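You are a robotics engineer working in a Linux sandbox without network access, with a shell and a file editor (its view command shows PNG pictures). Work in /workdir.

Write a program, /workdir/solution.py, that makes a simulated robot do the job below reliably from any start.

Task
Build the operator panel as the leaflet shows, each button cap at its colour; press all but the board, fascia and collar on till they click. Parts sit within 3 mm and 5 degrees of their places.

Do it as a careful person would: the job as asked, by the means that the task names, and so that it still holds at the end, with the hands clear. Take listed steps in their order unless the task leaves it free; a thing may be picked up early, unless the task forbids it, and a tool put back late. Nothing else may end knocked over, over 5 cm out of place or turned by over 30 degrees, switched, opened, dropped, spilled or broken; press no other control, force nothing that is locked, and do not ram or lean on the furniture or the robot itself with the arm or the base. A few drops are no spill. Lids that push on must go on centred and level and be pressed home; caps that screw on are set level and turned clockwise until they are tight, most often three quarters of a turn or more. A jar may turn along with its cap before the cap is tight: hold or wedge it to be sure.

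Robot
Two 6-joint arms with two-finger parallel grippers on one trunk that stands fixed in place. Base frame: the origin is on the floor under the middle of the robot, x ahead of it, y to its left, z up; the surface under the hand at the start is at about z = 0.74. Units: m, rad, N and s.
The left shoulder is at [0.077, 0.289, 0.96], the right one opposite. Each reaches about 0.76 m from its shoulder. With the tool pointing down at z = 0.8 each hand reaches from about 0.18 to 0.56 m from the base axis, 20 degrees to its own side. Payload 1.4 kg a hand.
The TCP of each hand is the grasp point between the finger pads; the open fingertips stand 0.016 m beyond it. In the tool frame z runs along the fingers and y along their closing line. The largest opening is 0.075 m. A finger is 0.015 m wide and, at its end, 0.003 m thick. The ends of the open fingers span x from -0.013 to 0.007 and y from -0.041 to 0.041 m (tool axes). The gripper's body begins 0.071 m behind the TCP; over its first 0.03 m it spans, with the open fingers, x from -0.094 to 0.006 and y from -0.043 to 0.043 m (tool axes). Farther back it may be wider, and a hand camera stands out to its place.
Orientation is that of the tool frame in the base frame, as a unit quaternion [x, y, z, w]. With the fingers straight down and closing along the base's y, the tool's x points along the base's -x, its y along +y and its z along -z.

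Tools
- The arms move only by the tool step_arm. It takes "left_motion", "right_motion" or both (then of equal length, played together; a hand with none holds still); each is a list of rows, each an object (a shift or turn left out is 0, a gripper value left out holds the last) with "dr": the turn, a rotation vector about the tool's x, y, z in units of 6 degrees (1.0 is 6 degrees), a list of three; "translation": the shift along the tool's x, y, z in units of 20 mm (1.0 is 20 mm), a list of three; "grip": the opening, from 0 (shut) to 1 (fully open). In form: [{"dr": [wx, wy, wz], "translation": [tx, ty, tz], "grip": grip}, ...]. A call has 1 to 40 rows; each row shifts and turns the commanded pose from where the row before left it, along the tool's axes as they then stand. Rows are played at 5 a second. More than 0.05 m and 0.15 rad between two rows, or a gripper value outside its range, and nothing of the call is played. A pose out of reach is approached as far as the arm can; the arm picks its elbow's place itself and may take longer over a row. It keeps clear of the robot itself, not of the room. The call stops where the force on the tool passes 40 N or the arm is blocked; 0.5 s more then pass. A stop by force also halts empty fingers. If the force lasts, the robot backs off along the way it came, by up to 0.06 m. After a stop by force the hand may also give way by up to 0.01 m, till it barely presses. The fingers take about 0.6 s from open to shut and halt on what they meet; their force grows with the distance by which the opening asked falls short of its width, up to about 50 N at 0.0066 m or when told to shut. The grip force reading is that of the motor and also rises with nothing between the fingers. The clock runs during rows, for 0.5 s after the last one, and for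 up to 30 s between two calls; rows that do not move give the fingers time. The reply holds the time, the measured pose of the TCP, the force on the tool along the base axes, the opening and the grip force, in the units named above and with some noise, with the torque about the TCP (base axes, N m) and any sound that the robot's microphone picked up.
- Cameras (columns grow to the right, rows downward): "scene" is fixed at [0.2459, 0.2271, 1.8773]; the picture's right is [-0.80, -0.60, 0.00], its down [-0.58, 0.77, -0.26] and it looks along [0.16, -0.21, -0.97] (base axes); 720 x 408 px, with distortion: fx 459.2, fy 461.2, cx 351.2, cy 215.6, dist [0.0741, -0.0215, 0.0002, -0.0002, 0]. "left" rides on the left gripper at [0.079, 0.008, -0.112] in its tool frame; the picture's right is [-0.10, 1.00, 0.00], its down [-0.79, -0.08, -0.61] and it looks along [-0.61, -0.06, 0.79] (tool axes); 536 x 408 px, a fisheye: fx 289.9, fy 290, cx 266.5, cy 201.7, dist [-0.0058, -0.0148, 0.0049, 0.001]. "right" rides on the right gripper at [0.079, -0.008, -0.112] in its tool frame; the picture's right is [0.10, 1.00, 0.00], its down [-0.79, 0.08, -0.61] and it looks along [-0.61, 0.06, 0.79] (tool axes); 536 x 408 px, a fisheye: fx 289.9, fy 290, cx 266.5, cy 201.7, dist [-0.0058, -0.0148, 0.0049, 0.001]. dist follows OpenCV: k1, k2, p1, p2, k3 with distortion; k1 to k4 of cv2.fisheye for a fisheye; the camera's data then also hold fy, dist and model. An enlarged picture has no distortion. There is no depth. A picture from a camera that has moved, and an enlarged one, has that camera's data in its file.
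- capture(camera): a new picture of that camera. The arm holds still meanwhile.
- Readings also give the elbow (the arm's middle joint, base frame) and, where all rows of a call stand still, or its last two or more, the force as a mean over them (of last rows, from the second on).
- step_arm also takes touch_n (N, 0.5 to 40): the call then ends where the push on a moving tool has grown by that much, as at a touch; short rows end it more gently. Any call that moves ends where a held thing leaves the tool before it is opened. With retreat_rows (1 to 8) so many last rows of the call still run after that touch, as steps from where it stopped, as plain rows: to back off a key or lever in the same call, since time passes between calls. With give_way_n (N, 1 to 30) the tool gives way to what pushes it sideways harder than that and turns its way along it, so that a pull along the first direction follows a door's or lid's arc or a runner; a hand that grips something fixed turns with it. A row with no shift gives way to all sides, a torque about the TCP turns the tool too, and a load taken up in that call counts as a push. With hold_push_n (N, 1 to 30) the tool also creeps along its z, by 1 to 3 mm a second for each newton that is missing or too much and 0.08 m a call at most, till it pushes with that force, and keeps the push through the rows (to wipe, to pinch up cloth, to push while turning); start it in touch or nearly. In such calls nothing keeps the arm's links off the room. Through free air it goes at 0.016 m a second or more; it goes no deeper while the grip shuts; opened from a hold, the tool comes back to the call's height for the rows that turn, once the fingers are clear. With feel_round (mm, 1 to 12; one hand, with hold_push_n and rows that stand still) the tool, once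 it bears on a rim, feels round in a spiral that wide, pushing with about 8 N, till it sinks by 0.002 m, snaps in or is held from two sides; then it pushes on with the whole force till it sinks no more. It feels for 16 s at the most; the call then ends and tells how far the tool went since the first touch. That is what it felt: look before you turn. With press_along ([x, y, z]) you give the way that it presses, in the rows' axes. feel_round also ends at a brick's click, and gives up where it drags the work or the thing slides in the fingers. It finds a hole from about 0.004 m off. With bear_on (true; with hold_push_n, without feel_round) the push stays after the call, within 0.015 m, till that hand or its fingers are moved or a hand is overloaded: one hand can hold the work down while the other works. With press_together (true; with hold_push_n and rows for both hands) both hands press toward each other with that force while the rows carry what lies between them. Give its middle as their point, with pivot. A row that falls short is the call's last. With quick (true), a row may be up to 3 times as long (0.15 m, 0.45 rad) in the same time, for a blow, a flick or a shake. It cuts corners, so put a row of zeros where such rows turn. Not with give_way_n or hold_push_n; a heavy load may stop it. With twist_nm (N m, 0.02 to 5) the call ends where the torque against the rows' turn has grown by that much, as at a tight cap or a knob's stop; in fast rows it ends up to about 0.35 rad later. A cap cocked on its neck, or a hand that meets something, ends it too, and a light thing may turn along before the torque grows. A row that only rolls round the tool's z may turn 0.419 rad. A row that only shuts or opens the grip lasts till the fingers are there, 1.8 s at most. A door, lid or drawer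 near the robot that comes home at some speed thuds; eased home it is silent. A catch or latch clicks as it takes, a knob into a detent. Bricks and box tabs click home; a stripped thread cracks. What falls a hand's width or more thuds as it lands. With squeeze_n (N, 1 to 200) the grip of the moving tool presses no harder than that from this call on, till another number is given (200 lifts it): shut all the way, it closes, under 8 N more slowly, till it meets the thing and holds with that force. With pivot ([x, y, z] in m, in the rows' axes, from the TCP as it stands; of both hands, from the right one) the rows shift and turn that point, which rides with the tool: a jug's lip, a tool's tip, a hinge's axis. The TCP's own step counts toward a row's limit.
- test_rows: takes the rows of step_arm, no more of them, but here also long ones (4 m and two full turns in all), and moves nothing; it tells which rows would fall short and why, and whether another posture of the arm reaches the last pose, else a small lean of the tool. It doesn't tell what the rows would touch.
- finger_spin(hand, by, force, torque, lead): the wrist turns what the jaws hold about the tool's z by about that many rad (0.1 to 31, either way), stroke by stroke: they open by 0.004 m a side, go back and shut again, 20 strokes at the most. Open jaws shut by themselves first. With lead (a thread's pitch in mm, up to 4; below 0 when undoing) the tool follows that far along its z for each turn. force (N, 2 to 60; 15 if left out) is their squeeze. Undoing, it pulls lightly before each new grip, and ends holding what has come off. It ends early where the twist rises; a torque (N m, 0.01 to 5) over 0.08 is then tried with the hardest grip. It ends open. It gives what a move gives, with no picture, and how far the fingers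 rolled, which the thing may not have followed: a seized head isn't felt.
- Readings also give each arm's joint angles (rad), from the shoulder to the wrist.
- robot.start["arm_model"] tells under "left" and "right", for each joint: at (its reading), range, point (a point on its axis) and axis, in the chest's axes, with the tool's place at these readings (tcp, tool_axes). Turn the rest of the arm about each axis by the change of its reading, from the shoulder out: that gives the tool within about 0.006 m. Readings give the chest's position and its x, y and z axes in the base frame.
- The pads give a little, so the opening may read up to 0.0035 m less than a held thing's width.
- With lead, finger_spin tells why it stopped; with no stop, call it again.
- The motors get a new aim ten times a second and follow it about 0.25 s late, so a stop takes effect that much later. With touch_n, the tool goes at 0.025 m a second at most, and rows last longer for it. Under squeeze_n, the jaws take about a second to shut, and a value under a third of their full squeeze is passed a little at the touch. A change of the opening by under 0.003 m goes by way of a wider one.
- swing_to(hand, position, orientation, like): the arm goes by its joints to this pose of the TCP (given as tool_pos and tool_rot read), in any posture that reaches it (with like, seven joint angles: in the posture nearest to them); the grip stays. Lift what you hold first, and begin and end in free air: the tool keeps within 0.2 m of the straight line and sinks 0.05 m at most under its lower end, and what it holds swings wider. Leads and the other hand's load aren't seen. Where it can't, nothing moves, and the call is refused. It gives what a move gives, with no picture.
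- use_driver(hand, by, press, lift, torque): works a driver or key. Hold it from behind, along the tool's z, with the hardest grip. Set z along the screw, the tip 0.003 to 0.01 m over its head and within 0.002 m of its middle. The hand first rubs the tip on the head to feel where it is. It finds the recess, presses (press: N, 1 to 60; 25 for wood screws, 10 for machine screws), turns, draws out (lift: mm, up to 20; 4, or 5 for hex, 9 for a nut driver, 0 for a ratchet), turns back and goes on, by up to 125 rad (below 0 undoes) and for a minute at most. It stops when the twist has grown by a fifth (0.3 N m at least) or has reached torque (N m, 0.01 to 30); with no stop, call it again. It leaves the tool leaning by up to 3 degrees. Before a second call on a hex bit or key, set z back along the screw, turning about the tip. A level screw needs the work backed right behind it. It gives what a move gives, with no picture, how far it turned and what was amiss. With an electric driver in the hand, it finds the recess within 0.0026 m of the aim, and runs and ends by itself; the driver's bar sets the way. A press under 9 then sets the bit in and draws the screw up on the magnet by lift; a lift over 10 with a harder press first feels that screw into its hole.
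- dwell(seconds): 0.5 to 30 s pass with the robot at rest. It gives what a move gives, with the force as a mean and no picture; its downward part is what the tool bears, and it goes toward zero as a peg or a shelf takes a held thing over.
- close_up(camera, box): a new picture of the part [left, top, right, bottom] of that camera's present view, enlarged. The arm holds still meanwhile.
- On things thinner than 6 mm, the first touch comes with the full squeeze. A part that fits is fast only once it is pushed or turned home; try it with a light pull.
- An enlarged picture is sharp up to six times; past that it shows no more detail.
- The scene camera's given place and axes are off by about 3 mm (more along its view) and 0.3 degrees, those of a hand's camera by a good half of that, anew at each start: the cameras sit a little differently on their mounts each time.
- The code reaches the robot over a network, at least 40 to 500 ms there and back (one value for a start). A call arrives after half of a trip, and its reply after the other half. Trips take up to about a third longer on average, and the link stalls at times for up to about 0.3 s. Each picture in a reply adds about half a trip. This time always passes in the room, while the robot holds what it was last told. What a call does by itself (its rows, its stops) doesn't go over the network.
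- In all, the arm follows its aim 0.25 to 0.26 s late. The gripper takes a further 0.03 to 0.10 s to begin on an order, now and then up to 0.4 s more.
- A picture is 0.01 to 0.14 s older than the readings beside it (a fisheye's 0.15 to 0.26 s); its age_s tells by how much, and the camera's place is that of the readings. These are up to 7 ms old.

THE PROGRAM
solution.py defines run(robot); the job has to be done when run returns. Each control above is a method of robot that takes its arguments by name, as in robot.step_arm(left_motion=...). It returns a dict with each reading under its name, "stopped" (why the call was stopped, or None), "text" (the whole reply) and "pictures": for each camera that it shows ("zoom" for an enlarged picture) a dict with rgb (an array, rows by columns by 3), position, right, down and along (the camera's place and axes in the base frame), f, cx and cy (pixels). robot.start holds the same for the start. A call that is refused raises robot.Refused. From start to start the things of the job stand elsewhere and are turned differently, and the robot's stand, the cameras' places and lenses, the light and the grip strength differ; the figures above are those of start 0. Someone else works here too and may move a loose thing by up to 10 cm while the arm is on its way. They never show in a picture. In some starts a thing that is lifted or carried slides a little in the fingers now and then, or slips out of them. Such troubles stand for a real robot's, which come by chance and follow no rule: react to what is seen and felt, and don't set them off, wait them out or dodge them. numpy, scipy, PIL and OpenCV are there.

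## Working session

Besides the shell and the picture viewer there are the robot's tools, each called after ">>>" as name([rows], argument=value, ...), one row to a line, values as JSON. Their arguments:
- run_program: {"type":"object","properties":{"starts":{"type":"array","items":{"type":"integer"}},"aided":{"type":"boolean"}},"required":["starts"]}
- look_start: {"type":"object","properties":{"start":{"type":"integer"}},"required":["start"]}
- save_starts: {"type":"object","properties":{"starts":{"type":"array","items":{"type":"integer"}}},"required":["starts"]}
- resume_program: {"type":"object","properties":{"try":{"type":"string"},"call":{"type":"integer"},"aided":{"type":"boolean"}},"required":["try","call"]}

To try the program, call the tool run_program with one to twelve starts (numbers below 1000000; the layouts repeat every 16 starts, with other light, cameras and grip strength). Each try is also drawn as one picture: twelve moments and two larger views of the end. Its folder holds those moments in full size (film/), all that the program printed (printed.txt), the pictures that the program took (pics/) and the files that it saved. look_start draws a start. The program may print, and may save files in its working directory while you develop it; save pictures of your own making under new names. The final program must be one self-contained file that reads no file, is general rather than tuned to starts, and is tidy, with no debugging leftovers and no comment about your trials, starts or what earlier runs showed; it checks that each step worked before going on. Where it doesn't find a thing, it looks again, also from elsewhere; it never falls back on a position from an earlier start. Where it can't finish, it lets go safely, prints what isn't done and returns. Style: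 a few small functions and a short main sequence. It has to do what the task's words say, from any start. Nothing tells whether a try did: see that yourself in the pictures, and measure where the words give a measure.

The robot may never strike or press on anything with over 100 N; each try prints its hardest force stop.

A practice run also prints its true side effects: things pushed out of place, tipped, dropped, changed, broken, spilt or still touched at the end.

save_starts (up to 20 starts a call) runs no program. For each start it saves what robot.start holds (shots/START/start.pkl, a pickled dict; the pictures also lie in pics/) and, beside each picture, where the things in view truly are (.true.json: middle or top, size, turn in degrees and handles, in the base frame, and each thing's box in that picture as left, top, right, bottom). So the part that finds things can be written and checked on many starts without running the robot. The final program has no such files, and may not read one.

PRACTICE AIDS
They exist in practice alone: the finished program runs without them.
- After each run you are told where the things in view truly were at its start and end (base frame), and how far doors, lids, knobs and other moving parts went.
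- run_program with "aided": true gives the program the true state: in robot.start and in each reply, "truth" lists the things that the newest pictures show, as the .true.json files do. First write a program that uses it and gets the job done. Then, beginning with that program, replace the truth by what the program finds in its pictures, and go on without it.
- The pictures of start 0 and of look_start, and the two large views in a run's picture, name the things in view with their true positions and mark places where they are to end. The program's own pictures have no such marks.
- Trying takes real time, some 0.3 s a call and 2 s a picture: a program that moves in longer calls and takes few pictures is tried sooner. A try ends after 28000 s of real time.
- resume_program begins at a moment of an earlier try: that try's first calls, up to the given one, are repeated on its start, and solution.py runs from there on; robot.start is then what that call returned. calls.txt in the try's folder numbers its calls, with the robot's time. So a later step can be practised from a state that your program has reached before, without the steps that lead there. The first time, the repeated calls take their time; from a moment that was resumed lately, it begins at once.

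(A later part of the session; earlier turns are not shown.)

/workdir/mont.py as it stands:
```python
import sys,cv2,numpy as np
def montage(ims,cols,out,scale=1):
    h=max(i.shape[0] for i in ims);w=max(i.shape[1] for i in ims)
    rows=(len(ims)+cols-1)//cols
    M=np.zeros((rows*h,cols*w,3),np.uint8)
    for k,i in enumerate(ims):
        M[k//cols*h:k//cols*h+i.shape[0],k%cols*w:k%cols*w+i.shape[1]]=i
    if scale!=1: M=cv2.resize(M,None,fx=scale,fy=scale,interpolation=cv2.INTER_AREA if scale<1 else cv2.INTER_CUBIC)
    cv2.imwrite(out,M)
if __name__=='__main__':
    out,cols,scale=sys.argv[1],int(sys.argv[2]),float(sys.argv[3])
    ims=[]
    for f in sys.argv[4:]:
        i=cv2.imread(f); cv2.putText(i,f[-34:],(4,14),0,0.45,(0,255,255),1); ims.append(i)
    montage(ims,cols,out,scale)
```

>>> run_program(starts=[4], aided=true)

```text
start 4: the program crashed; ended at 0 s after 1 calls; force stops 0; side effects: none; picture: runs/003_start4/film.png
truly, at the start (base frame, m): green circuit board middle [0.47, 0.375, 0.767], turned -90.0 degrees; black fascia middle [0.488, -0.203, 0.747], turned -94.0 degrees; yellow collar middle [0.258, -0.283, 0.744], turned 17.0 degrees; orange relay middle [0.255, 0.406, 0.749], turned 163.0 degrees; orange relay middle [0.574, 0.392, 0.749], turned 119.0 degrees; blue screen middle [0.32, 0.468, 0.747], turned 49.0 degrees; grey push rivet middle [0.22, 0.341, 0.753], turned 147.0 degrees; grey push rivet middle [0.283, 0.205, 0.753], turned -176.0 degrees; grey push rivet middle [0.37, 0.271, 0.753], turned -28.0 degrees; grey push rivet middle [0.291, 0.117, 0.753], turned 32.0 degrees; white glass window middle [0.286, 0.3, 0.747], turned -68.0 degrees; green button cap middle [0.365, -0.095, 0.748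], turned -112.0 degrees; blue button cap middle [0.282, -0.382, 0.748], turned 15.0 degrees; white button cap middle [0.284, -0.017, 0.748], turned -47.0 degrees; orange button cap middle [0.37, -0.139, 0.748], turned -69.0 degrees; yellow button cap middle [0.333, -0.186, 0.748], turned 163.0 degrees
truly, at the end (base frame, m): green circuit board middle [0.47, 0.375, 0.767], turned -90.0 degrees; black fascia middle [0.488, -0.203, 0.747], turned -94.0 degrees; yellow collar middle [0.258, -0.283, 0.744], turned 17.0 degrees; orange relay middle [0.255, 0.406, 0.749], turned 163.0 degrees; orange relay middle [0.574, 0.392, 0.749], turned 119.0 degrees; blue screen middle [0.32, 0.468, 0.747], turned 49.0 degrees; grey push rivet middle [0.22, 0.341, 0.753], turned 147.0 degrees; grey push rivet middle [0.283, 0.205, 0.753], turned -176.0 degrees; grey push rivet middle [0.37, 0.271, 0.753], turned -28.0 degrees; grey push rivet middle [0.291, 0.117, 0.753], turned 32.0 degrees; white glass window middle [0.286, 0.3, 0.747], turned -68.0 degrees; green button cap middle [0.365, -0.095, 0.748], turned -112.0 degrees; blue button cap middle [0.282, -0.382, 0.748], turned 15.0 degrees; white button cap middle [0.284, -0.017, 0.748], turned -47.0 degrees; orange button cap middle [0.37, -0.139, 0.748], turned -69.0 degrees; yellow button cap middle [0.333, -0.186, 0.748], turned 163.0 degrees
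: -94.0, 'tilt': 0, 'foot_top_z': [0.74, 0.753]}, {'name': 'yellow collar', 'centre': [0.258, -0.283, 0.744], 'size': [0.044, 0.044, 0.009], 'yaw': 17.0, 'tilt': 0, 'foot_top_z': [0.74, 0.749]}, {'name': 'orange relay', 'centre': [0.255, 0.406, 0.749], 'size': [0.022, 0.018, 0.019], 'yaw': 163.0, 'tilt': 0, 'foot_top_z': [0.74, 0.759]}, {'name': 'orange relay', 'centre': [0.574, 0.392, 0.749], 'size': [0.022, 0.018, 0.019], 'yaw': 119.0, 'tilt': 0, 'foot_top_z': [0.74, 0.759]}, {'name': 'blue screen', 'centre': [0.32, 0.468, 0.747], 'size': [0.072, 0.032, 0.015], 'yaw': 49.0, 'tilt': 0, 'foot_top_z': [0.74, 0.755]}, {'name': 'grey push rivet', 'centre': [0.22, 0.341, 0.753], 'size': [0.014, 0.014, 0.026], 'yaw': 147.0, 'tilt': 0, 'foot_top_z': [0.74, 0.765]}, {'name': 'grey push rivet', 'centre': [0.283, 0.205, 0.753], 'size': [0.014, 0.014, 0.026], 'yaw': -176.0, 'tilt': 0, 'foot_top_z': [0.74, 0.765]}, {'name': 'grey push rivet', 'centre': [0.37, 0.271, 0.753], 'size': [0.014, 0.014, 0.026], 'yaw': -28.0, 'tilt': 0, 'foot_top_z': [0.74, 0.765]}, {'name': 'grey push rivet', 'centre': [0.291, 0.117, 0.753], 'size': [0.014, 0.014, 0.026], 'yaw': 32.0, 'tilt': 0, 'foot_top_z': [0.74, 0.765]}, {'name': 'white glass window', 'centre': [0.286, 0.3, 0.747], 'size': [0.088, 0.048, 0.015], 'yaw': -68.0, 'tilt': 0, 'foot_top_z': [0.74, 0.755]}, {'name': 'green button cap', 'centre': [0.365, -0.095, 0.748], 'size': [0.018, 0.018, 0.016], 'yaw': -112.0, 'tilt': 0, 'foot_top_z': [0.74, 0.756]}, {'name': 'blue button cap', 'centre': [0.282, -0.382, 0.748], 'size': [0.018, 0.018, 0.016], 'yaw': 15.0, 'tilt': 0, 'foot_top_z': [0.74, 0.756]}, {'name': 'white button cap', 'centre': [0.284, -0.017, 0.748], 'size': [0.018, 0.018, 0.016], 'yaw': -47.0, 'tilt': 0, 'foot_top_z': [0.74, 0.756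]}, {'name': 'orange button cap', 'centre': [0.37, -0.139, 0.748], 'size': [0.018, 0.018, 0.016], 'yaw': -69.0, 'tilt': 0, 'foot_top_z': [0.74, 0.756]}, {'name': 'yellow button cap', 'centre': [0.333, -0.186, 0.748], 'size': [0.018, 0.018, 0.016], 'yaw': 163.0, 'tilt': 0, 'foot_top_z': [0.74, 0.756]}]}
Traceback (most recent call last):
  File "solution.py", line 8, in run
    print(b,r['t'],{k:(v if k!='rgb' else v.shape) for k,v in p.items()})
            ~^^^^^
KeyError: 't'
```

```bash
cd /workdir; cat > solution.py <<'E'
import numpy as np, cv2, pickle
def run(robot):
    boxes=[[230,0,420,135],[235,10,325,70],[320,15,410,75],[238,50,328,105],[320,55,410,110],[240,85,330,135],[320,85,410,135],[262,145,372,225],[378,140,490,225],[180,130,275,190],[265,220,350,270],[160,180,260,250],[370,205,500,300]]
    for b in boxes:
        r=robot.close_up(camera='scene',box=b)
        p=r['pictures']['zoom']
    print(r.keys(),{k:(v if k!='rgb' else v.shape) for k,v in p.items()})
    print(r['text'])
E
```

```text
(no output)
```

>>> run_program(starts=[4])

```text
start 4: the program ran to its end; ended at 3 s after 13 calls; force stops 0; side effects: none; picture: runs/004_start4/film.png
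truly, at the start (base frame, m): green circuit board middle [0.47, 0.375, 0.767], turned -90.0 degrees; black fascia middle [0.488, -0.203, 0.747], turned -94.0 degrees; yellow collar middle [0.258, -0.283, 0.744], turned 17.0 degrees; orange relay middle [0.255, 0.406, 0.749], turned 163.0 degrees; orange relay middle [0.574, 0.392, 0.749], turned 119.0 degrees; blue screen middle [0.32, 0.468, 0.747], turned 49.0 degrees; grey push rivet middle [0.22, 0.341, 0.753], turned 147.0 degrees; grey push rivet middle [0.283, 0.205, 0.753], turned -176.0 degrees; grey push rivet middle [0.37, 0.271, 0.753], turned -28.0 degrees; grey push rivet middle [0.291, 0.117, 0.753], turned 32.0 degrees; white glass window middle [0.286, 0.3, 0.747], turned -68.0 degrees; green button cap middle [0.365, -0.095, 0.748], turned -112.0 degrees; blue button cap middle [0.282, -0.382, 0.748], turned 15.0 degrees; white button cap middle [0.284, -0.017, 0.748], turned -47.0 degrees; orange button cap middle [0.37, -0.139, 0.748], turned -69.0 degrees; yellow button cap middle [0.333, -0.186, 0.748], turned 163.0 degrees
truly, at the end (base frame, m): green circuit board middle [0.47, 0.375, 0.767], turned -90.0 degrees; black fascia middle [0.488, -0.203, 0.747], turned -94.0 degrees; yellow collar middle [0.258, -0.283, 0.744], turned 17.0 degrees; orange relay middle [0.255, 0.406, 0.749], turned 163.0 degrees; orange relay middle [0.574, 0.392, 0.749], turned 119.0 degrees; blue screen middle [0.32, 0.468, 0.747], turned 49.0 degrees; grey push rivet middle [0.22, 0.341, 0.753], turned 147.0 degrees; grey push rivet middle [0.283, 0.205, 0.753], turned -176.0 degrees; grey push rivet middle [0.37, 0.271, 0.753], turned -28.0 degrees; grey push rivet middle [0.291, 0.117, 0.753], turned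 32.0 degrees; white glass window middle [0.286, 0.3, 0.747], turned -68.0 degrees; green button cap middle [0.365, -0.095, 0.748], turned -112.0 degrees; blue button cap middle [0.282, -0.382, 0.748], turned 15.0 degrees; white button cap middle [0.284, -0.017, 0.748], turned -47.0 degrees; orange button cap middle [0.37, -0.139, 0.748], turned -69.0 degrees; yellow button cap middle [0.333, -0.186, 0.748], turned 163.0 degrees
dict_keys(['stopped', 'text', '4.36 times; it has an f, cx and cy of its own', 'pictures']) {'position': array([ 0.0532, -0.0644,  1.8706]), 'right': array([ 0.1834, -0.983 ,  0.    ]), 'down': array([-0.9483, -0.1769, -0.2634]), 'along': array([ 0.2589,  0.0483, -0.9647]), 'f': 1867.0, 'cx': -2.8, 'cy': 45.8, 'age_s': 0.021, 'rgb': (411, 720, 3)}
4.36 times; it has an f, cx and cy of its own
```

```bash
cd /workdir; ls -R runs/004_start4 | head -60; cat runs/004_start4/calls.txt; python3 mont.py v/a.png 2 1 runs/004_start4/pics/00[2-7]*.png;  python3 mont.py v/b.png 2 1 runs/004_start4/pics/00[8-9]*.png runs/004_start4/pics/01*.png
```

```text
runs/004_start4:
calls.txt
film
film.png
pics
printed.txt
solution.py

runs/004_start4/film:
00_0s.png
01_0s.png
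02_0s.png
03_0s.png
04_0s.png
05_0s.png
06_3s.png
07_3s.png
08_3s.png
09_3s.png
10_3s.png
11_3s.png

runs/004_start4/pics:
000_left.json
000_left.png
000_right.json
000_right.png
000_scene.json
000_scene.png
001_zoom.json
001_zoom.png
002_zoom.json
002_zoom.png
003_zoom.json
003_zoom.png
004_zoom.json
004_zoom.png
005_zoom.json
005_zoom.png
006_zoom.json
006_zoom.png
007_zoom.json
007_zoom.png
008_zoom.json
008_zoom.png
009_zoom.json
009_zoom.png
010_zoom.json
010_zoom.png
011_zoom.json
011_zoom.png
012_zoom.json
012_zoom.png
013_zoom.json
013_zoom.png
1 0.1 s close_up
2 0.3 s close_up
3 0.5 s close_up
4 0.7 s close_up
5 0.9 s close_up
6 1.2 s close_up
7 1.4 s close_up
8 1.6 s close_up
9 1.8 s close_up
10 2.0 s close_up
11 2.2 s close_up
12 2.4 s close_up
13 2.6 s close_up
```

View /workdir/v/a.png

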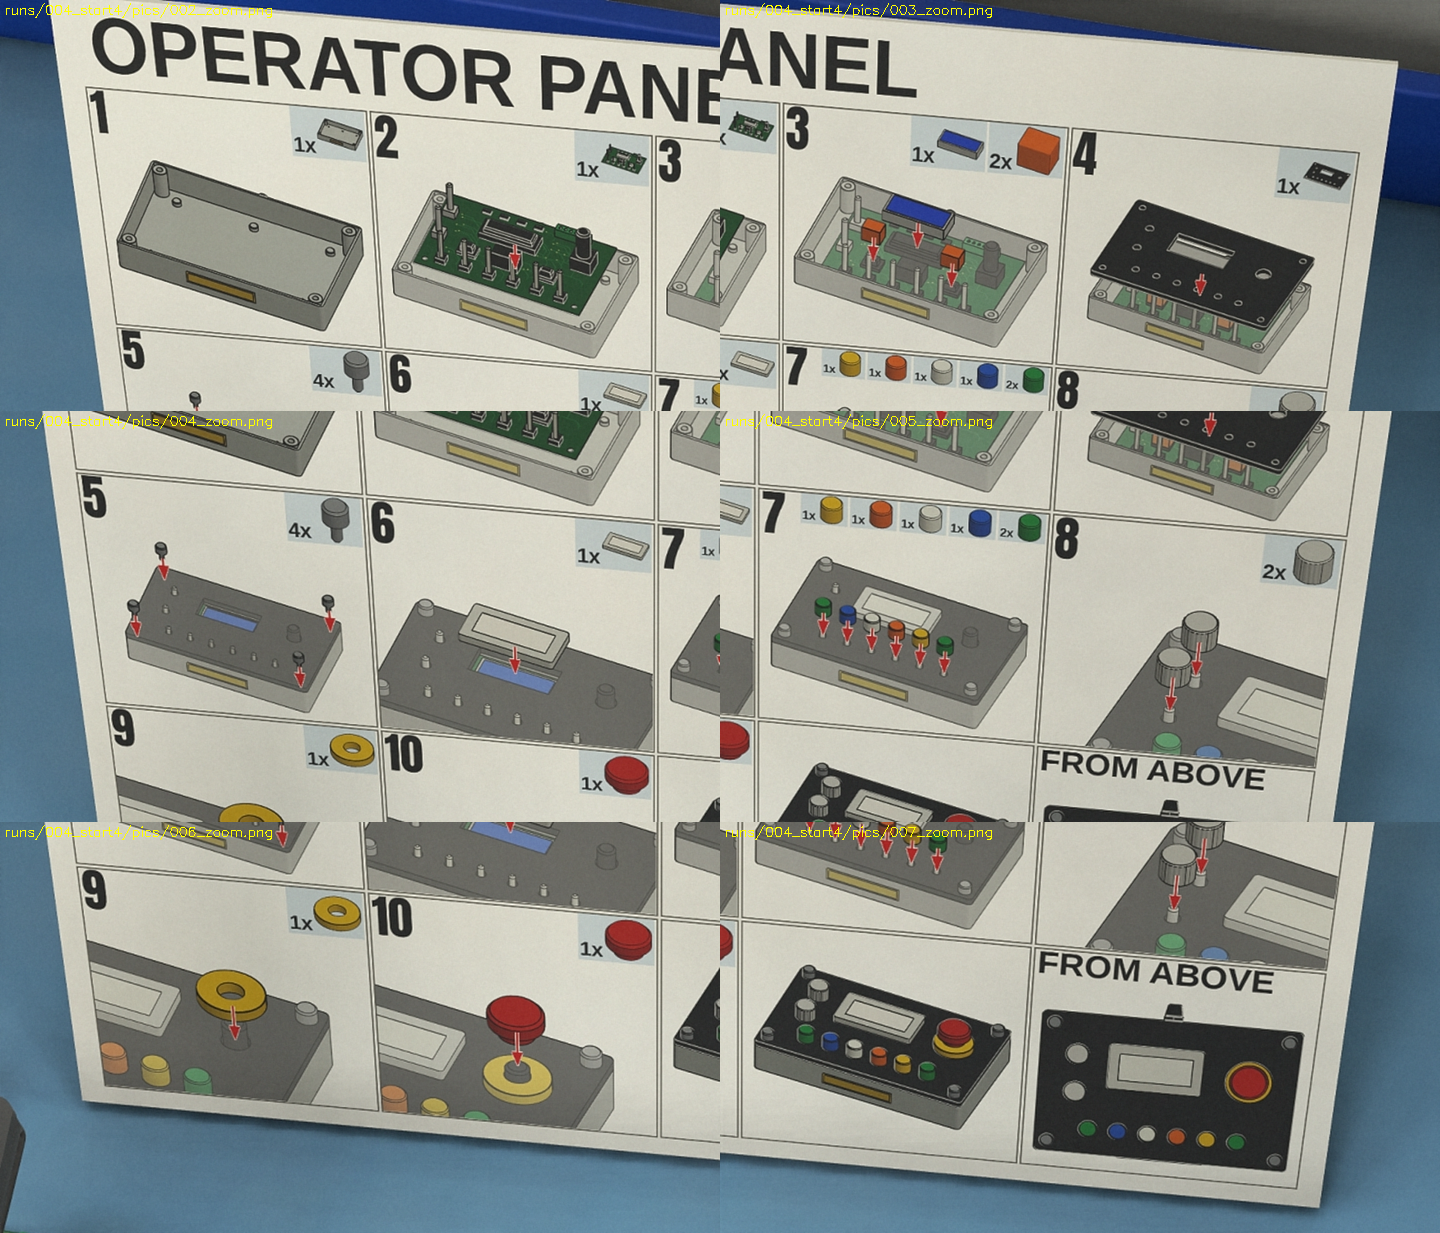

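View /workdir/v/b.png

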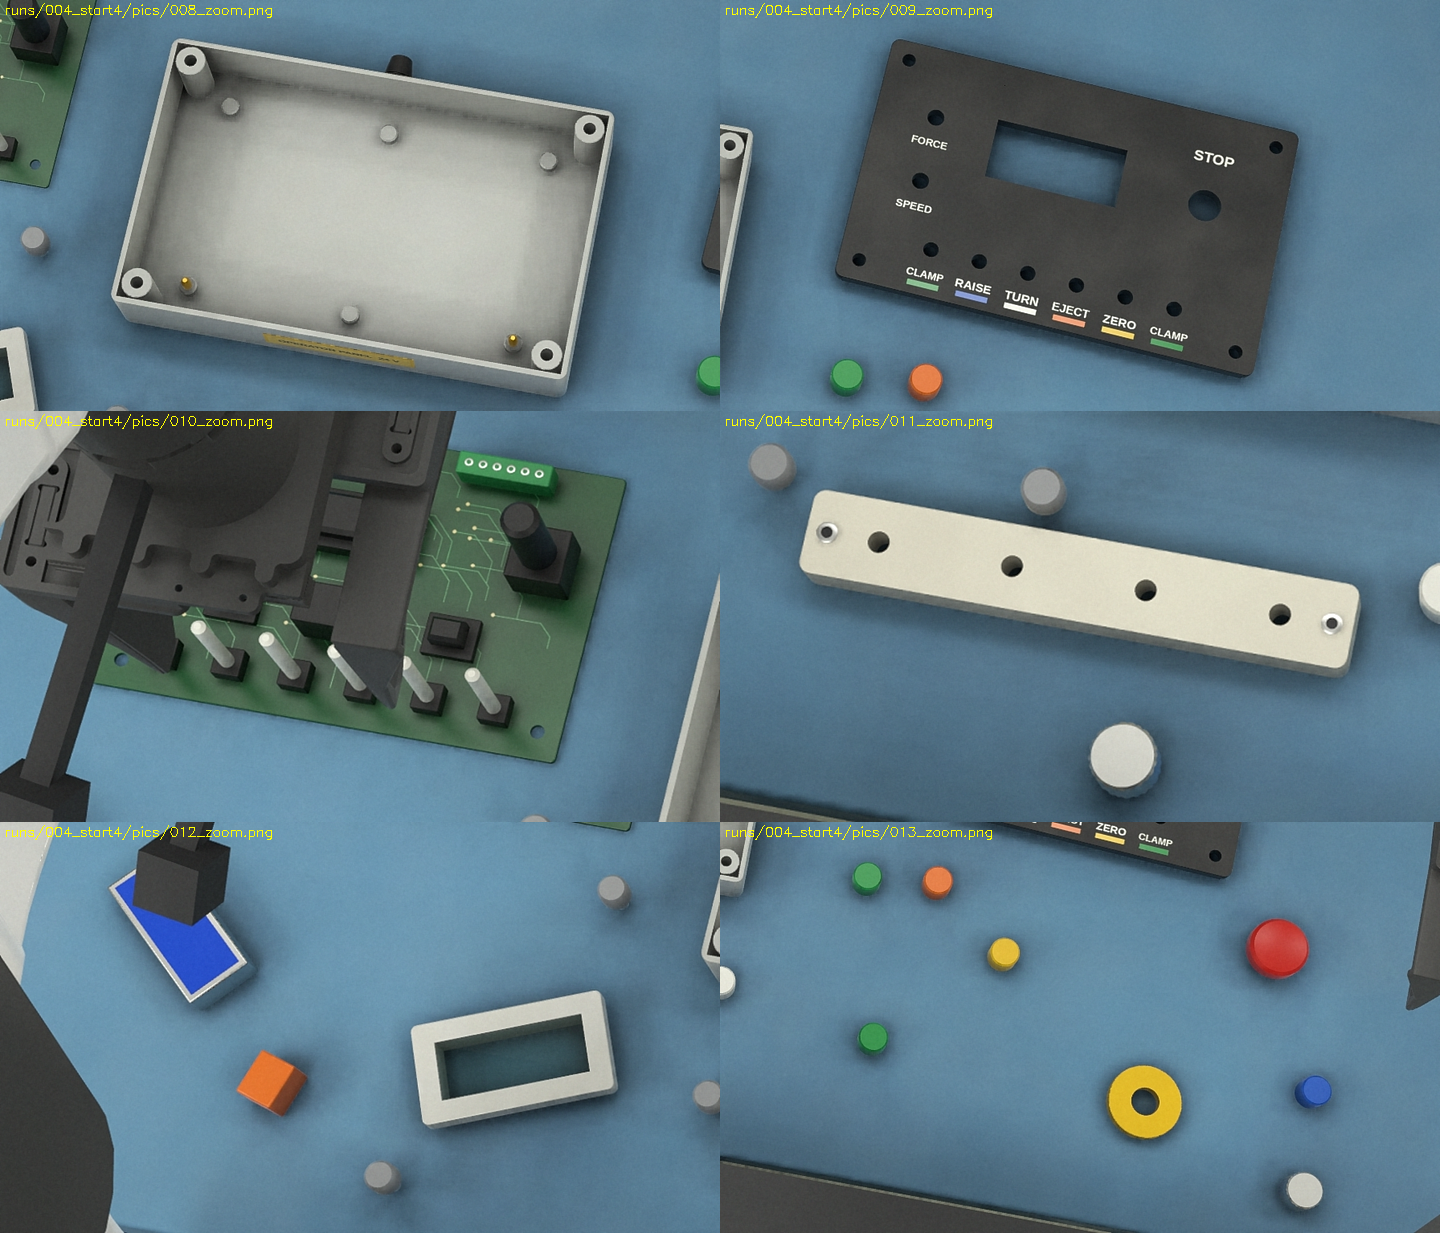

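View /workdir/runs/004_start4/film.png

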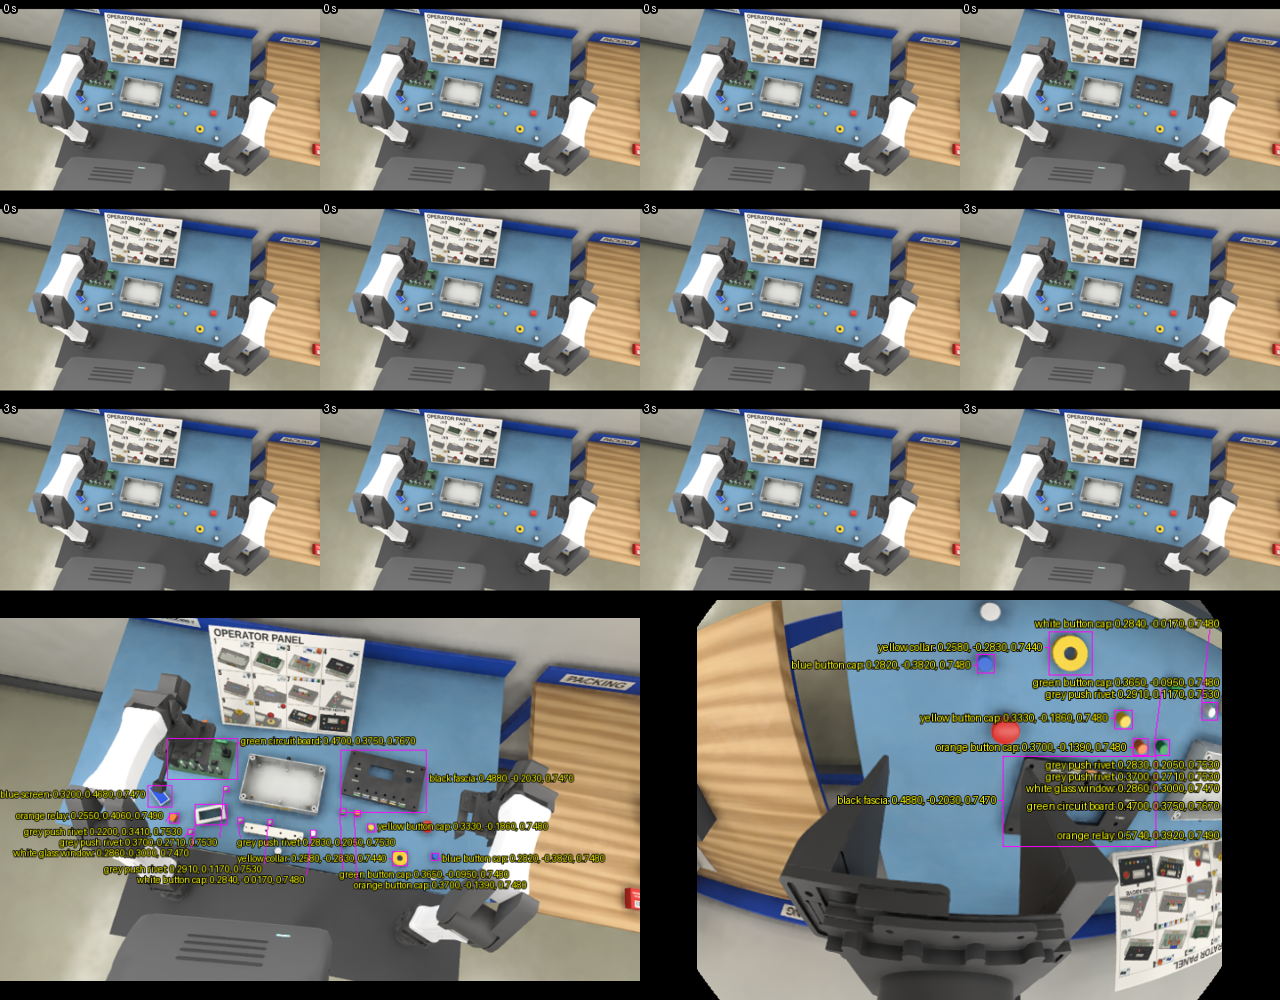

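```bash
cd /workdir; cat > solution.py <<'E'
import numpy as np, cv2, pickle, time
from scipy.spatial.transform import Rotation as Rot
def run(robot):
    def show(tag,r,h='left'):
        R=Rot.from_quat(r[h+'_tool_rot'])
        e=(R*Rot.from_quat([0,1,0,0]).inv()).as_rotvec(degrees=True)
        print(tag,r.get('t'),r[h+'_tool_pos'],e.round(2),r[h+'_wrist_force'],r[h+'_width'],r['stopped'],list(r.get('pictures',{})),round(time.time()-t0,2))
    t0=time.time()
    show('start',robot.start)
    r=robot.step_arm(left_motion=[{'translation':[0,0,0]}]); show('zero',r); print(r['text']); print(r.keys())
    r=robot.step_arm(left_motion=[{'translation':[0,0,0]}]); show('zero',r)
    r=robot.step_arm(left_motion=[{'translation':[0,-1,0]}]*5); show('y-100',r)
    r=robot.step_arm(left_motion=[{'translation':[0,0,0]}]); show('zero',r)
    r=robot.step_arm(left_motion=[{'translation':[-1,0,0]}]*3); show('x+60',r)
    r=robot.step_arm(left_motion=[{'translation':[0,0,1]}]*4); show('z-80',r)
    r=robot.dwell(seconds=1); show('dwell',r)
    for ax,n in((0,'x'),(1,'y'),(2,'z')):
        for s in (1,1,1,1,1,1,-1,-1,-1,-1,-1,-1,-1,-1):
            t=[0,0,0];t[ax]=s*0.05
            r=robot.step_arm(left_motion=[{'translation':t}]); show(n+str(s),r)
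    r=robot.capture(camera='left'); print(r['text'], r.keys(),time.time()-t0)
    r=robot.close_up(camera='left',box=[134,100,402,304]); print(r['text'], r['pictures']['zoom']['rgb'].shape,time.time()-t0)
    r=robot.close_up(camera='left',box=[200,150,334,252]); print(r['text'], r['pictures']['zoom']['rgb'].shape,time.time()-t0)
    r=robot.close_up(camera='left',box=[0,0,536,408]); print(r['text'], r['pictures']['zoom']['rgb'].shape,time.time()-t0)
    r=robot.close_up(camera='left',box=[0,0,200,300]); print(r['text'], r['pictures']['zoom']['rgb'].shape,time.time()-t0)
    r=robot.step_arm(left_motion=[{'grip':0}]); show('shut',r)
    r=robot.close_up(camera='left',box=[200,150,334,252])
    r=robot.close_up(camera='scene',box=[200,100,400,220])
    r=robot.test_rows(left_motion=[{'translation':[-20,0,0]}]); print(r)
E
```

```text
(no output)
```

>>> run_program(starts=[4])

```text
start 4: the program ran to its end; ended at 47 s after 58 calls; force stops 0; side effects: none; picture: runs/005_start4/film.png
truly, at the start (base frame, m): green circuit board middle [0.47, 0.375, 0.767], turned -90.0 degrees; black fascia middle [0.488, -0.203, 0.747], turned -94.0 degrees; yellow collar middle [0.258, -0.283, 0.744], turned 17.0 degrees; orange relay middle [0.255, 0.406, 0.749], turned 163.0 degrees; orange relay middle [0.574, 0.392, 0.749], turned 119.0 degrees; blue screen middle [0.32, 0.468, 0.747], turned 49.0 degrees; grey push rivet middle [0.22, 0.341, 0.753], turned 147.0 degrees; grey push rivet middle [0.283, 0.205, 0.753], turned -176.0 degrees; grey push rivet middle [0.37, 0.271, 0.753], turned -28.0 degrees; grey push rivet middle [0.291, 0.117, 0.753], turned 32.0 degrees; white glass window middle [0.286, 0.3, 0.747], turned -68.0 degrees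; green button cap middle [0.365, -0.095, 0.748], turned -112.0 degrees; blue button cap middle [0.282, -0.382, 0.748], turned 15.0 degrees; white button cap middle [0.284, -0.017, 0.748], turned -47.0 degrees; orange button cap middle [0.37, -0.139, 0.748], turned -69.0 degrees; yellow button cap middle [0.333, -0.186, 0.748], turned 163.0 degrees
truly, at the end (base frame, m): green circuit board middle [0.47, 0.375, 0.767], turned -90.0 degrees; black fascia middle [0.488, -0.203, 0.747], turned -94.0 degrees; yellow collar middle [0.258, -0.283, 0.744], turned 17.0 degrees; orange relay middle [0.255, 0.406, 0.749], turned 163.0 degrees; orange relay middle [0.574, 0.392, 0.749], turned 119.0 degrees; blue screen middle [0.32, 0.468, 0.747], turned 49.0 degrees; grey push rivet middle [0.22, 0.341, 0.753], turned 147.0 degrees; grey push rivet middle [0.283, 0.205, 0.753], turned -176.0 degrees; grey push rivet middle [0.37, 0.271, 0.753], turned -28.0 degrees; grey push rivet middle [0.291, 0.117, 0.753], turned 32.0 degrees; white glass window middle [0.286, 0.3, 0.747], turned -68.0 degrees; green button cap middle [0.365, -0.095, 0.748], turned -112.0 degrees; blue button cap middle [0.282, -0.382, 0.748], turned 15.0 degrees; white button cap middle [0.284, -0.017, 0.748], turned -47.0 degrees; orange button cap middle [0.37, -0.139, 0.748], turned -69.0 degrees; yellow button cap middle [0.333, -0.186, 0.748], turned 163.0 degrees
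9.8 [0.4159, 0.2095, 0.8879] [-1.15  0.11 -0.57] [-0.1, 0.0, -0.3] 0.0751 None [] 24.83
y-1 30.7 [0.416, 0.2092, 0.8881] [-1.15  0.11 -0.57] [-1.0, -0.4, -0.7] 0.0751 None [] 25.49
y-1 31.5 [0.4158, 0.2078, 0.888] [-1.15  0.11 -0.57] [-0.6, 0.2, -0.7] 0.0751 None [] 26.14
y-1 32.4 [0.4159, 0.2069, 0.8878] [-1.15  0.11 -0.57] [-1.7, 0.3, 0.2] 0.0751 None [] 27.46
z1 33.2 [0.4159, 0.207, 0.8873] [-1.15  0.11 -0.57] [0.3, 0.1, -0.2] 0.0751 None [] 28.01
z1 34.0 [0.4159, 0.2069, 0.8873] [-1.15  0.11 -0.57] [-0.3, -0.1, 0.1] 0.0751 None [] 28.67
z1 34.9 [0.4164, 0.2069, 0.8871] [-1.15  0.11 -0.57] [-0.2, 0.4, 0.7] 0.0751 None [] 29.31
z1 35.7 [0.4162, 0.2065, 0.8869] [-1.15  0.   -0.46] [0.7, -0.2, 0.8] 0.0751 None [] 29.85
z1 36.6 [0.4158, 0.2053, 0.8861] [-1.15  0.11 -0.46] [-0.5, 0.0, 1.5] 0.0751 None [] 30.42
z1 37.5 [0.416, 0.2058, 0.885] [-1.26 -0.11 -0.46] [0.1, 1.3, 0.3] 0.0751 None [] 31.82
z-1 38.3 [0.4159, 0.2056, 0.8849] [-1.26  0.   -0.46] [-0.4, 0.3, -0.2] 0.0751 None [] 32.52
z-1 39.1 [0.4157, 0.2052, 0.8845] [-1.26  0.11 -0.46] [-1.4, 0.4, -0.4] 0.0751 None [] 33.26
z-1 40.0 [0.416, 0.2059, 0.8846] [-1.26  0.   -0.46] [0.1, 0.4, 0.2] 0.0751 None [] 33.96
z-1 40.8 [0.416, 0.2059, 0.885] [-1.26  0.11 -0.34] [-1.9, 0.5, -0.3] 0.0751 None [] 34.66
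z-1 41.7 [0.4161, 0.2062, 0.8853] [-1.26  0.11 -0.34] [-0.1, -0.4, -0.8] 0.0751 None [] 35.29
z-1 42.5 [0.4154, 0.2062, 0.886] [-1.15  0.34 -0.46] [-0.5, -0.4, 0.3] 0.0751 None [] 36.55
z-1 43.4 [0.415, 0.2064, 0.8864] [-1.15  0.34 -0.34] [-0.5, -0.3, 0.6] 0.0751 None [] 37.2
z-1 44.2 [0.4149, 0.2064, 0.8864] [-1.15  0.34 -0.34] [1.2, 0.3, 0.2] 0.0751 None [] 37.8
taken dict_keys(['stopped', 'text', 'taken', 'pictures']) 39.52588510513306
1.76 times; it has an f, cx and cy of its own (536, 536, 3) 40.84008264541626
3.88 times; it has an f, cx and cy of its own (536, 536, 3) 41.953855991363525
0.43 times; it has an f, cx and cy of its own (536, 536, 3) 43.289693117141724
0.69 times; it has an f, cx and cy of its own (536, 536, 3) 44.68268370628357
shut 46.5 [0.4145, 0.2063, 0.8879] [-1.15  0.57 -0.34] [0.2, 0.6, 0.1] 0.0 None [] 45.6
{'stopped': None, 'text': 'left hand would fall short: row 1 (row 1: joint 4 at its end (1 is at the shoulder); short by 0.305 m and 0.0 rad; no clear posture reaches the last pose from here)', 'left hand would fall short': 'row 1 (row 1: joint 4 at its end (1 is at the shoulder); short by 0.305 m and 0.0 rad; no clear posture reaches the last pose from here)', 'pictures': {}}
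```

```bash
cd /workdir; d=$(ls -d runs/* | tail -1); cat $d/printed.txt; ls $d/pics; for f in $d/pics/*zoom.json $d/pics/*left.json; do cat $f; echo; done
```

```text
start 0.0 [0.3549, 0.31, 0.9654] [-1.03  0.34 -0.57] [-0.9, -0.9, -0.3] 0.0751 None ['scene', 'right', 'left'] 0.0
zero 0.8 [0.3548, 0.3099, 0.9653] [-1.15  0.34 -0.57] [0.4, 0.7, 0.3] 0.0751 None [] 0.57
t: 0.8
left_tool_pos: [0.3548, 0.3099, 0.9653]
left_tool_rot: [0.005, 1.0, -0.01, -0.003]
left_wrist_force: [0.4, 0.7, 0.3]
left_mean force: [-0.33, -0.23, -0.3]
left_wrist_torque: [-0.02, 0.01, 0.0]
left_width: 0.0751
left_grasp_force: 0.1
left_joint angles: [-0.037, 0.262, 0.0, 1.588, 1.299, 1.55, -0.045]
left_elbow: [0.1479, 0.3031, 1.215]
right_tool_pos: [0.2961, -0.4056, 0.9598]
right_tool_rot: [0.002, 1.0, -0.007, -0.002]
right_wrist_force: [-0.3, -0.1, -0.9]
right_mean force: [0.02, -0.12, -0.17]
right_wrist_torque: [0.0, -0.01, 0.01]
right_width: 0.0751
right_grasp_force: 0.0
right_joint angles: [-0.353, 0.105, 0.0, 1.796, 1.239, 1.585, -0.349]
right_elbow: [0.1049, -0.3161, 1.2229]
left joints allow a turn about the tool's z of: [2.094, -2.094]
chest position: [0.0002, -0.0002, 0.96]
chest axes: [[1.0, 0.0, 0.0], [0.0, 1.0, 0.0], [0.0, 0.0, 1.0]]
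dict_keys(['stopped', 'text', 't', 'left_tool_pos', 'left_tool_rot', 'left_wrist_force', 'left_mean force', 'left_wrist_torque', 'left_width', 'left_grasp_force', 'left_joint angles', 'left_elbow', 'right_tool_pos', 'right_tool_rot', 'right_wrist_force', 'right_mean force', 'right_wrist_torque', 'right_width', 'right_grasp_force', 'right_joint angles', 'right_elbow', "left joints allow a turn about the tool's z of", 'chest position', 'chest axes', 'pictures'])
zero 1.7 [0.3548, 0.3099, 0.9653] [-1.15  0.34 -0.57] [0.3, 0.0, 0.0] 0.0751 None [] 1.17
y-100 3.3 [0.3519, 0.21, 0.9652] [-1.15  0.34 -0.57] [-2.7, 0.4, -0.5] 0.0751 None [] 2.26
zero 4.2 [0.3518, 0.2101, 0.9653] [-1.15  0.34 -0.57] [-0.3, -0.2, 0.6] 0.0751 None [] 2.92
x+60 5.4 [0.4104, 0.2085, 0.9674] [-1.15  0.34 -0.46] [-2.4, 0.4, -0.7] 0.0751 None [] 3.8
z-80 6.9 [0.4136, 0.2083, 0.8898] [-1.26  0.   -0.46] [1.2, -0.5, 0.5] 0.0751 None [] 5.48
dwell 8.5 [0.4135, 0.2083, 0.8896] [-1.26  0.   -0.46] [0.8, 0.5, 0.2] 0.0751 None [] 6.49
x1 9.3 [0.4135, 0.209, 0.8896] [-1.26  0.   -0.46] [-1.9, 0.4, 0.1] 0.0751 None [] 7.13
x1 10.2 [0.413, 0.2086, 0.8894] [-1.26  0.11 -0.46] [-0.1, -0.5, 0.6] 0.0751 None [] 7.76
x1 11.0 [0.4106, 0.2087, 0.8876] [-1.15  0.46 -0.34] [0.2, -0.7, -0.1] 0.0751 None [] 8.39
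x1 11.9 [0.4095, 0.209, 0.8861] [-1.15  0.69 -0.46] [-1.0, -0.2, 0.1] 0.0751 None [] 9.67
x1 12.7 [0.4077, 0.2089, 0.8853] [-1.15  0.8  -0.46] [1.0, 0.0, 0.6] 0.0751 None [] 10.22
x1 13.6 [0.4071, 0.2091, 0.8854] [-1.15  0.8  -0.46] [0.8, 0.8, -0.3] 0.0751 None [] 10.83
x-1 14.4 [0.4074, 0.2098, 0.8852] [-1.15  0.8  -0.34] [-1.6, 0.6, 0.1] 0.0751 None [] 11.49
x-1 15.4 [0.4089, 0.2098, 0.8863] [-1.15  0.57 -0.34] [-2.1, -0.3, 0.5] 0.0751 None [] 12.06
x-1 16.2 [0.4102, 0.2087, 0.8873] [-1.26  0.34 -0.46] [-0.3, 0.3, 0.2] 0.0751 None [] 12.64
x-1 17.1 [0.4107, 0.2081, 0.8879] [-1.26  0.23 -0.46] [-0.1, -0.1, 0.2] 0.0751 None [] 13.96
x-1 17.9 [0.4113, 0.2087, 0.8879] [-1.26  0.11 -0.46] [-0.2, 0.4, -1.2] 0.0751 None [] 14.57
x-1 18.8 [0.4124, 0.2078, 0.8886] [-1.26  0.11 -0.46] [-1.0, 0.9, 0.5] 0.0751 None [] 15.16
x-1 19.6 [0.4143, 0.2078, 0.8884] [-1.26  0.   -0.46] [-0.7, 0.9, -0.4] 0.0751 None [] 15.76
x-1 20.4 [0.4154, 0.2079, 0.8884] [-1.26  0.   -0.46] [-0.1, -0.2, -1.1] 0.0751 None [] 16.42
y1 21.3 [0.4154, 0.2079, 0.8884] [-1.26  0.   -0.46] [-0.3, 0.6, -0.3] 0.0751 None [] 17.12
y1 22.2 [0.4156, 0.2085, 0.8884] [-1.26  0.   -0.34] [-0.9, -0.3, 0.6] 0.0751 None [] 18.45
y1 23.0 [0.4157, 0.2097, 0.8882] [-1.26  0.   -0.46] [0.8, 0.1, -0.4] 0.0751 None [] 18.98
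y1 23.9 [0.4159, 0.2102, 0.8881] [-1.26  0.   -0.57] [-0.2, 0.1, -1.0] 0.0751 None [] 19.5
y1 24.7 [0.4161, 0.2112, 0.8882] [-1.15  0.   -0.34] [-0.3, -0.1, 0.8] 0.0751 None [] 20.07
y1 25.6 [0.4161, 0.2111, 0.8882] [-1.15  0.   -0.34] [-0.3, -0.2, -0.5] 0.0751 None [] 20.8
y-1 26.4 [0.4161, 0.2112, 0.8882] [-1.15  0.   -0.34] [-0.3, -0.1, -0.3] 0.0751 None [] 21.52
y-1 27.3 [0.4162, 0.211, 0.8879] [-1.15  0.   -0.34] [0.0, -1.7, 0.0] 0.0751 None [] 22.91
y-1 28.1 [0.4162, 0.2107, 0.888] [-1.15  0.   -0.46] [-0.1, 0.0, 0.6] 0.0751 None [] 23.48
y-1 28.9 [0.4158, 0.21, 0.8877] [-1.15  0.11 -0.46] [-0.7, 0.3, -0.5] 0.0751 None [] 24.14
y-1 29.8 [0.4159, 0.2095, 0.8879] [-1.15  0.11 -0.57] [-0.1, 0.0, -0.3] 0.0751 None [] 24.83
y-1 30.7 [0.416, 0.2092, 0.8881] [-1.15  0.11 -0.57] [-1.0, -0.4, -0.7] 0.0751 None [] 25.49
y-1 31.5 [0.4158, 0.2078, 0.888] [-1.15  0.11 -0.57] [-0.6, 0.2, -0.7] 0.0751 None [] 26.14
y-1 32.4 [0.4159, 0.2069, 0.8878] [-1.15  0.11 -0.57] [-1.7, 0.3, 0.2] 0.0751 None [] 27.46
z1 33.2 [0.4159, 0.207, 0.8873] [-1.15  0.11 -0.57] [0.3, 0.1, -0.2] 0.0751 None [] 28.01
z1 34.0 [0.4159, 0.2069, 0.8873] [-1.15  0.11 -0.57] [-0.3, -0.1, 0.1] 0.0751 None [] 28.67
z1 34.9 [0.4164, 0.2069, 0.8871] [-1.15  0.11 -0.57] [-0.2, 0.4, 0.7] 0.0751 None [] 29.31
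z1 35.7 [0.4162, 0.2065, 0.8869] [-1.15  0.   -0.46] [0.7, -0.2, 0.8] 0.0751 None [] 29.85
z1 36.6 [0.4158, 0.2053, 0.8861] [-1.15  0.11 -0.46] [-0.5, 0.0, 1.5] 0.0751 None [] 30.42
z1 37.5 [0.416, 0.2058, 0.885] [-1.26 -0.11 -0.46] [0.1, 1.3, 0.3] 0.0751 None [] 31.82
z-1 38.3 [0.4159, 0.2056, 0.8849] [-1.26  0.   -0.46] [-0.4, 0.3, -0.2] 0.0751 None [] 32.52
z-1 39.1 [0.4157, 0.2052, 0.8845] [-1.26  0.11 -0.46] [-1.4, 0.4, -0.4] 0.0751 None [] 33.26
z-1 40.0 [0.416, 0.2059, 0.8846] [-1.26  0.   -0.46] [0.1, 0.4, 0.2] 0.0751 None [] 33.96
z-1 40.8 [0.416, 0.2059, 0.885] [-1.26  0.11 -0.34] [-1.9, 0.5, -0.3] 0.0751 None [] 34.66
z-1 41.7 [0.4161, 0.2062, 0.8853] [-1.26  0.11 -0.34] [-0.1, -0.4, -0.8] 0.0751 None [] 35.29
z-1 42.5 [0.4154, 0.2062, 0.886] [-1.15  0.34 -0.46] [-0.5, -0.4, 0.3] 0.0751 None [] 36.55
z-1 43.4 [0.415, 0.2064, 0.8864] [-1.15  0.34 -0.34] [-0.5, -0.3, 0.6] 0.0751 None [] 37.2
z-1 44.2 [0.4149, 0.2064, 0.8864] [-1.15  0.34 -0.34] [1.2, 0.3, 0.2] 0.0751 None [] 37.8
taken dict_keys(['stopped', 'text', 'taken', 'pictures']) 39.52588510513306
1.76 times; it has an f, cx and cy of its own (536, 536, 3) 40.84008264541626
3.88 times; it has an f, cx and cy of its own (536, 536, 3) 41.953855991363525
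0.43 times; it has an f, cx and cy of its own (536, 536, 3) 43.289693117141724
0.69 times; it has an f, cx and cy of its own (536, 536, 3) 44.68268370628357
shut 46.5 [0.4145, 0.2063, 0.8879] [-1.15  0.57 -0.34] [0.2, 0.6, 0.1] 0.0 None [] 45.6
{'stopped': None, 'text': 'left hand would fall short: row 1 (row 1: joint 4 at its end (1 is at the shoulder); short by 0.305 m and 0.0 rad; no clear posture reaches the last pose from here)', 'left hand would fall short': 'row 1 (row 1: joint 4 at its end (1 is at the shoulder); short by 0.305 m and 0.0 rad; no clear posture reaches the last pose from here)', 'pictures': {}}
000_left.json
000_left.png
000_right.json
000_right.png
000_scene.json
000_scene.png
058_left.json
058_left.png
059_zoom.json
059_zoom.png
060_zoom.json
060_zoom.png
061_zoom.json
061_zoom.png
062_zoom.json
062_zoom.png
064_zoom.json
064_zoom.png
066_zoom.json
066_zoom.png
{"position": [0.3378, 0.2167, 0.9999], "right": [0.1056, 0.9942, -0.0206], "down": [0.791, -0.0715, 0.6077], "along": [0.6027, -0.0805, -0.7939], "f": 510.7, "cx": 264.3, "cy": 267.2, "age_s": 0.22}
{"position": [0.3378, 0.2167, 0.9999], "right": [0.1056, 0.9942, -0.0206], "down": [0.7909, -0.0715, 0.6077], "along": [0.6027, -0.0805, -0.7939], "f": 1125.7, "cx": 265.7, "cy": 270.6, "age_s": 0.231}
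{"position": [0.3378, 0.2167, 0.9999], "right": [0.1056, 0.9942, -0.0206], "down": [0.7909, -0.0715, 0.6078], "along": [0.6027, -0.0805, -0.7939], "f": 125.0, "cx": 267.8, "cy": 267.8, "age_s": 0.229}
{"position": [0.3378, 0.2167, 0.9999], "right": [0.1056, 0.9942, -0.0206], "down": [0.7909, -0.0715, 0.6078], "along": [0.6027, -0.0805, -0.7939], "f": 200.3, "cx": 429.3, "cy": 429.3, "age_s": 0.216}
{"position": [0.3375, 0.2163, 1.0013], "right": [0.1054, 0.9943, -0.0199], "down": [0.7928, -0.072, 0.6052], "along": [0.6003, -0.0796, -0.7958], "f": 1125.7, "cx": 265.7, "cy": 270.6, "age_s": 0.227}
{"position": [0.0532, -0.0644, 1.8706], "right": [0.1834, -0.983, 0.0], "down": [-0.9483, -0.1769, -0.2634], "along": [0.2589, 0.0483, -0.9647], "f": 1482.7, "cx": 534.9, "cy": 396.1, "age_s": 0.037}
{"position": [0.2775, 0.3202, 1.0783], "right": [0.1061, 0.9941, -0.0201], "down": [0.7898, -0.0718, 0.6092], "along": [0.6041, -0.0805, -0.7928], "f": 289.9, "cx": 266.5, "cy": 201.7, "fy": 290.0, "dist": [-0.0058, -0.0148, 0.0049, 0.001], "model": "fisheye", "age_s": 0.202}
{"position": [0.3378, 0.2167, 0.9999], "right": [0.1056, 0.9942, -0.0206], "down": [0.7909, -0.0715, 0.6078], "along": [0.6027, -0.0805, -0.7939], "f": 289.9, "cx": 266.5, "cy": 201.7, "fy": 290.0, "dist": [-0.0058, -0.0148, 0.0049, 0.001], "model": "fisheye", "age_s": 0.209}
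```

```bash
cd /workdir; d=runs/005_start4; python3 mont.py v/a.png 3 1 $d/pics/05[8-9]*.png $d/pics/06[0124]*.png
```

```text
(no output)
```

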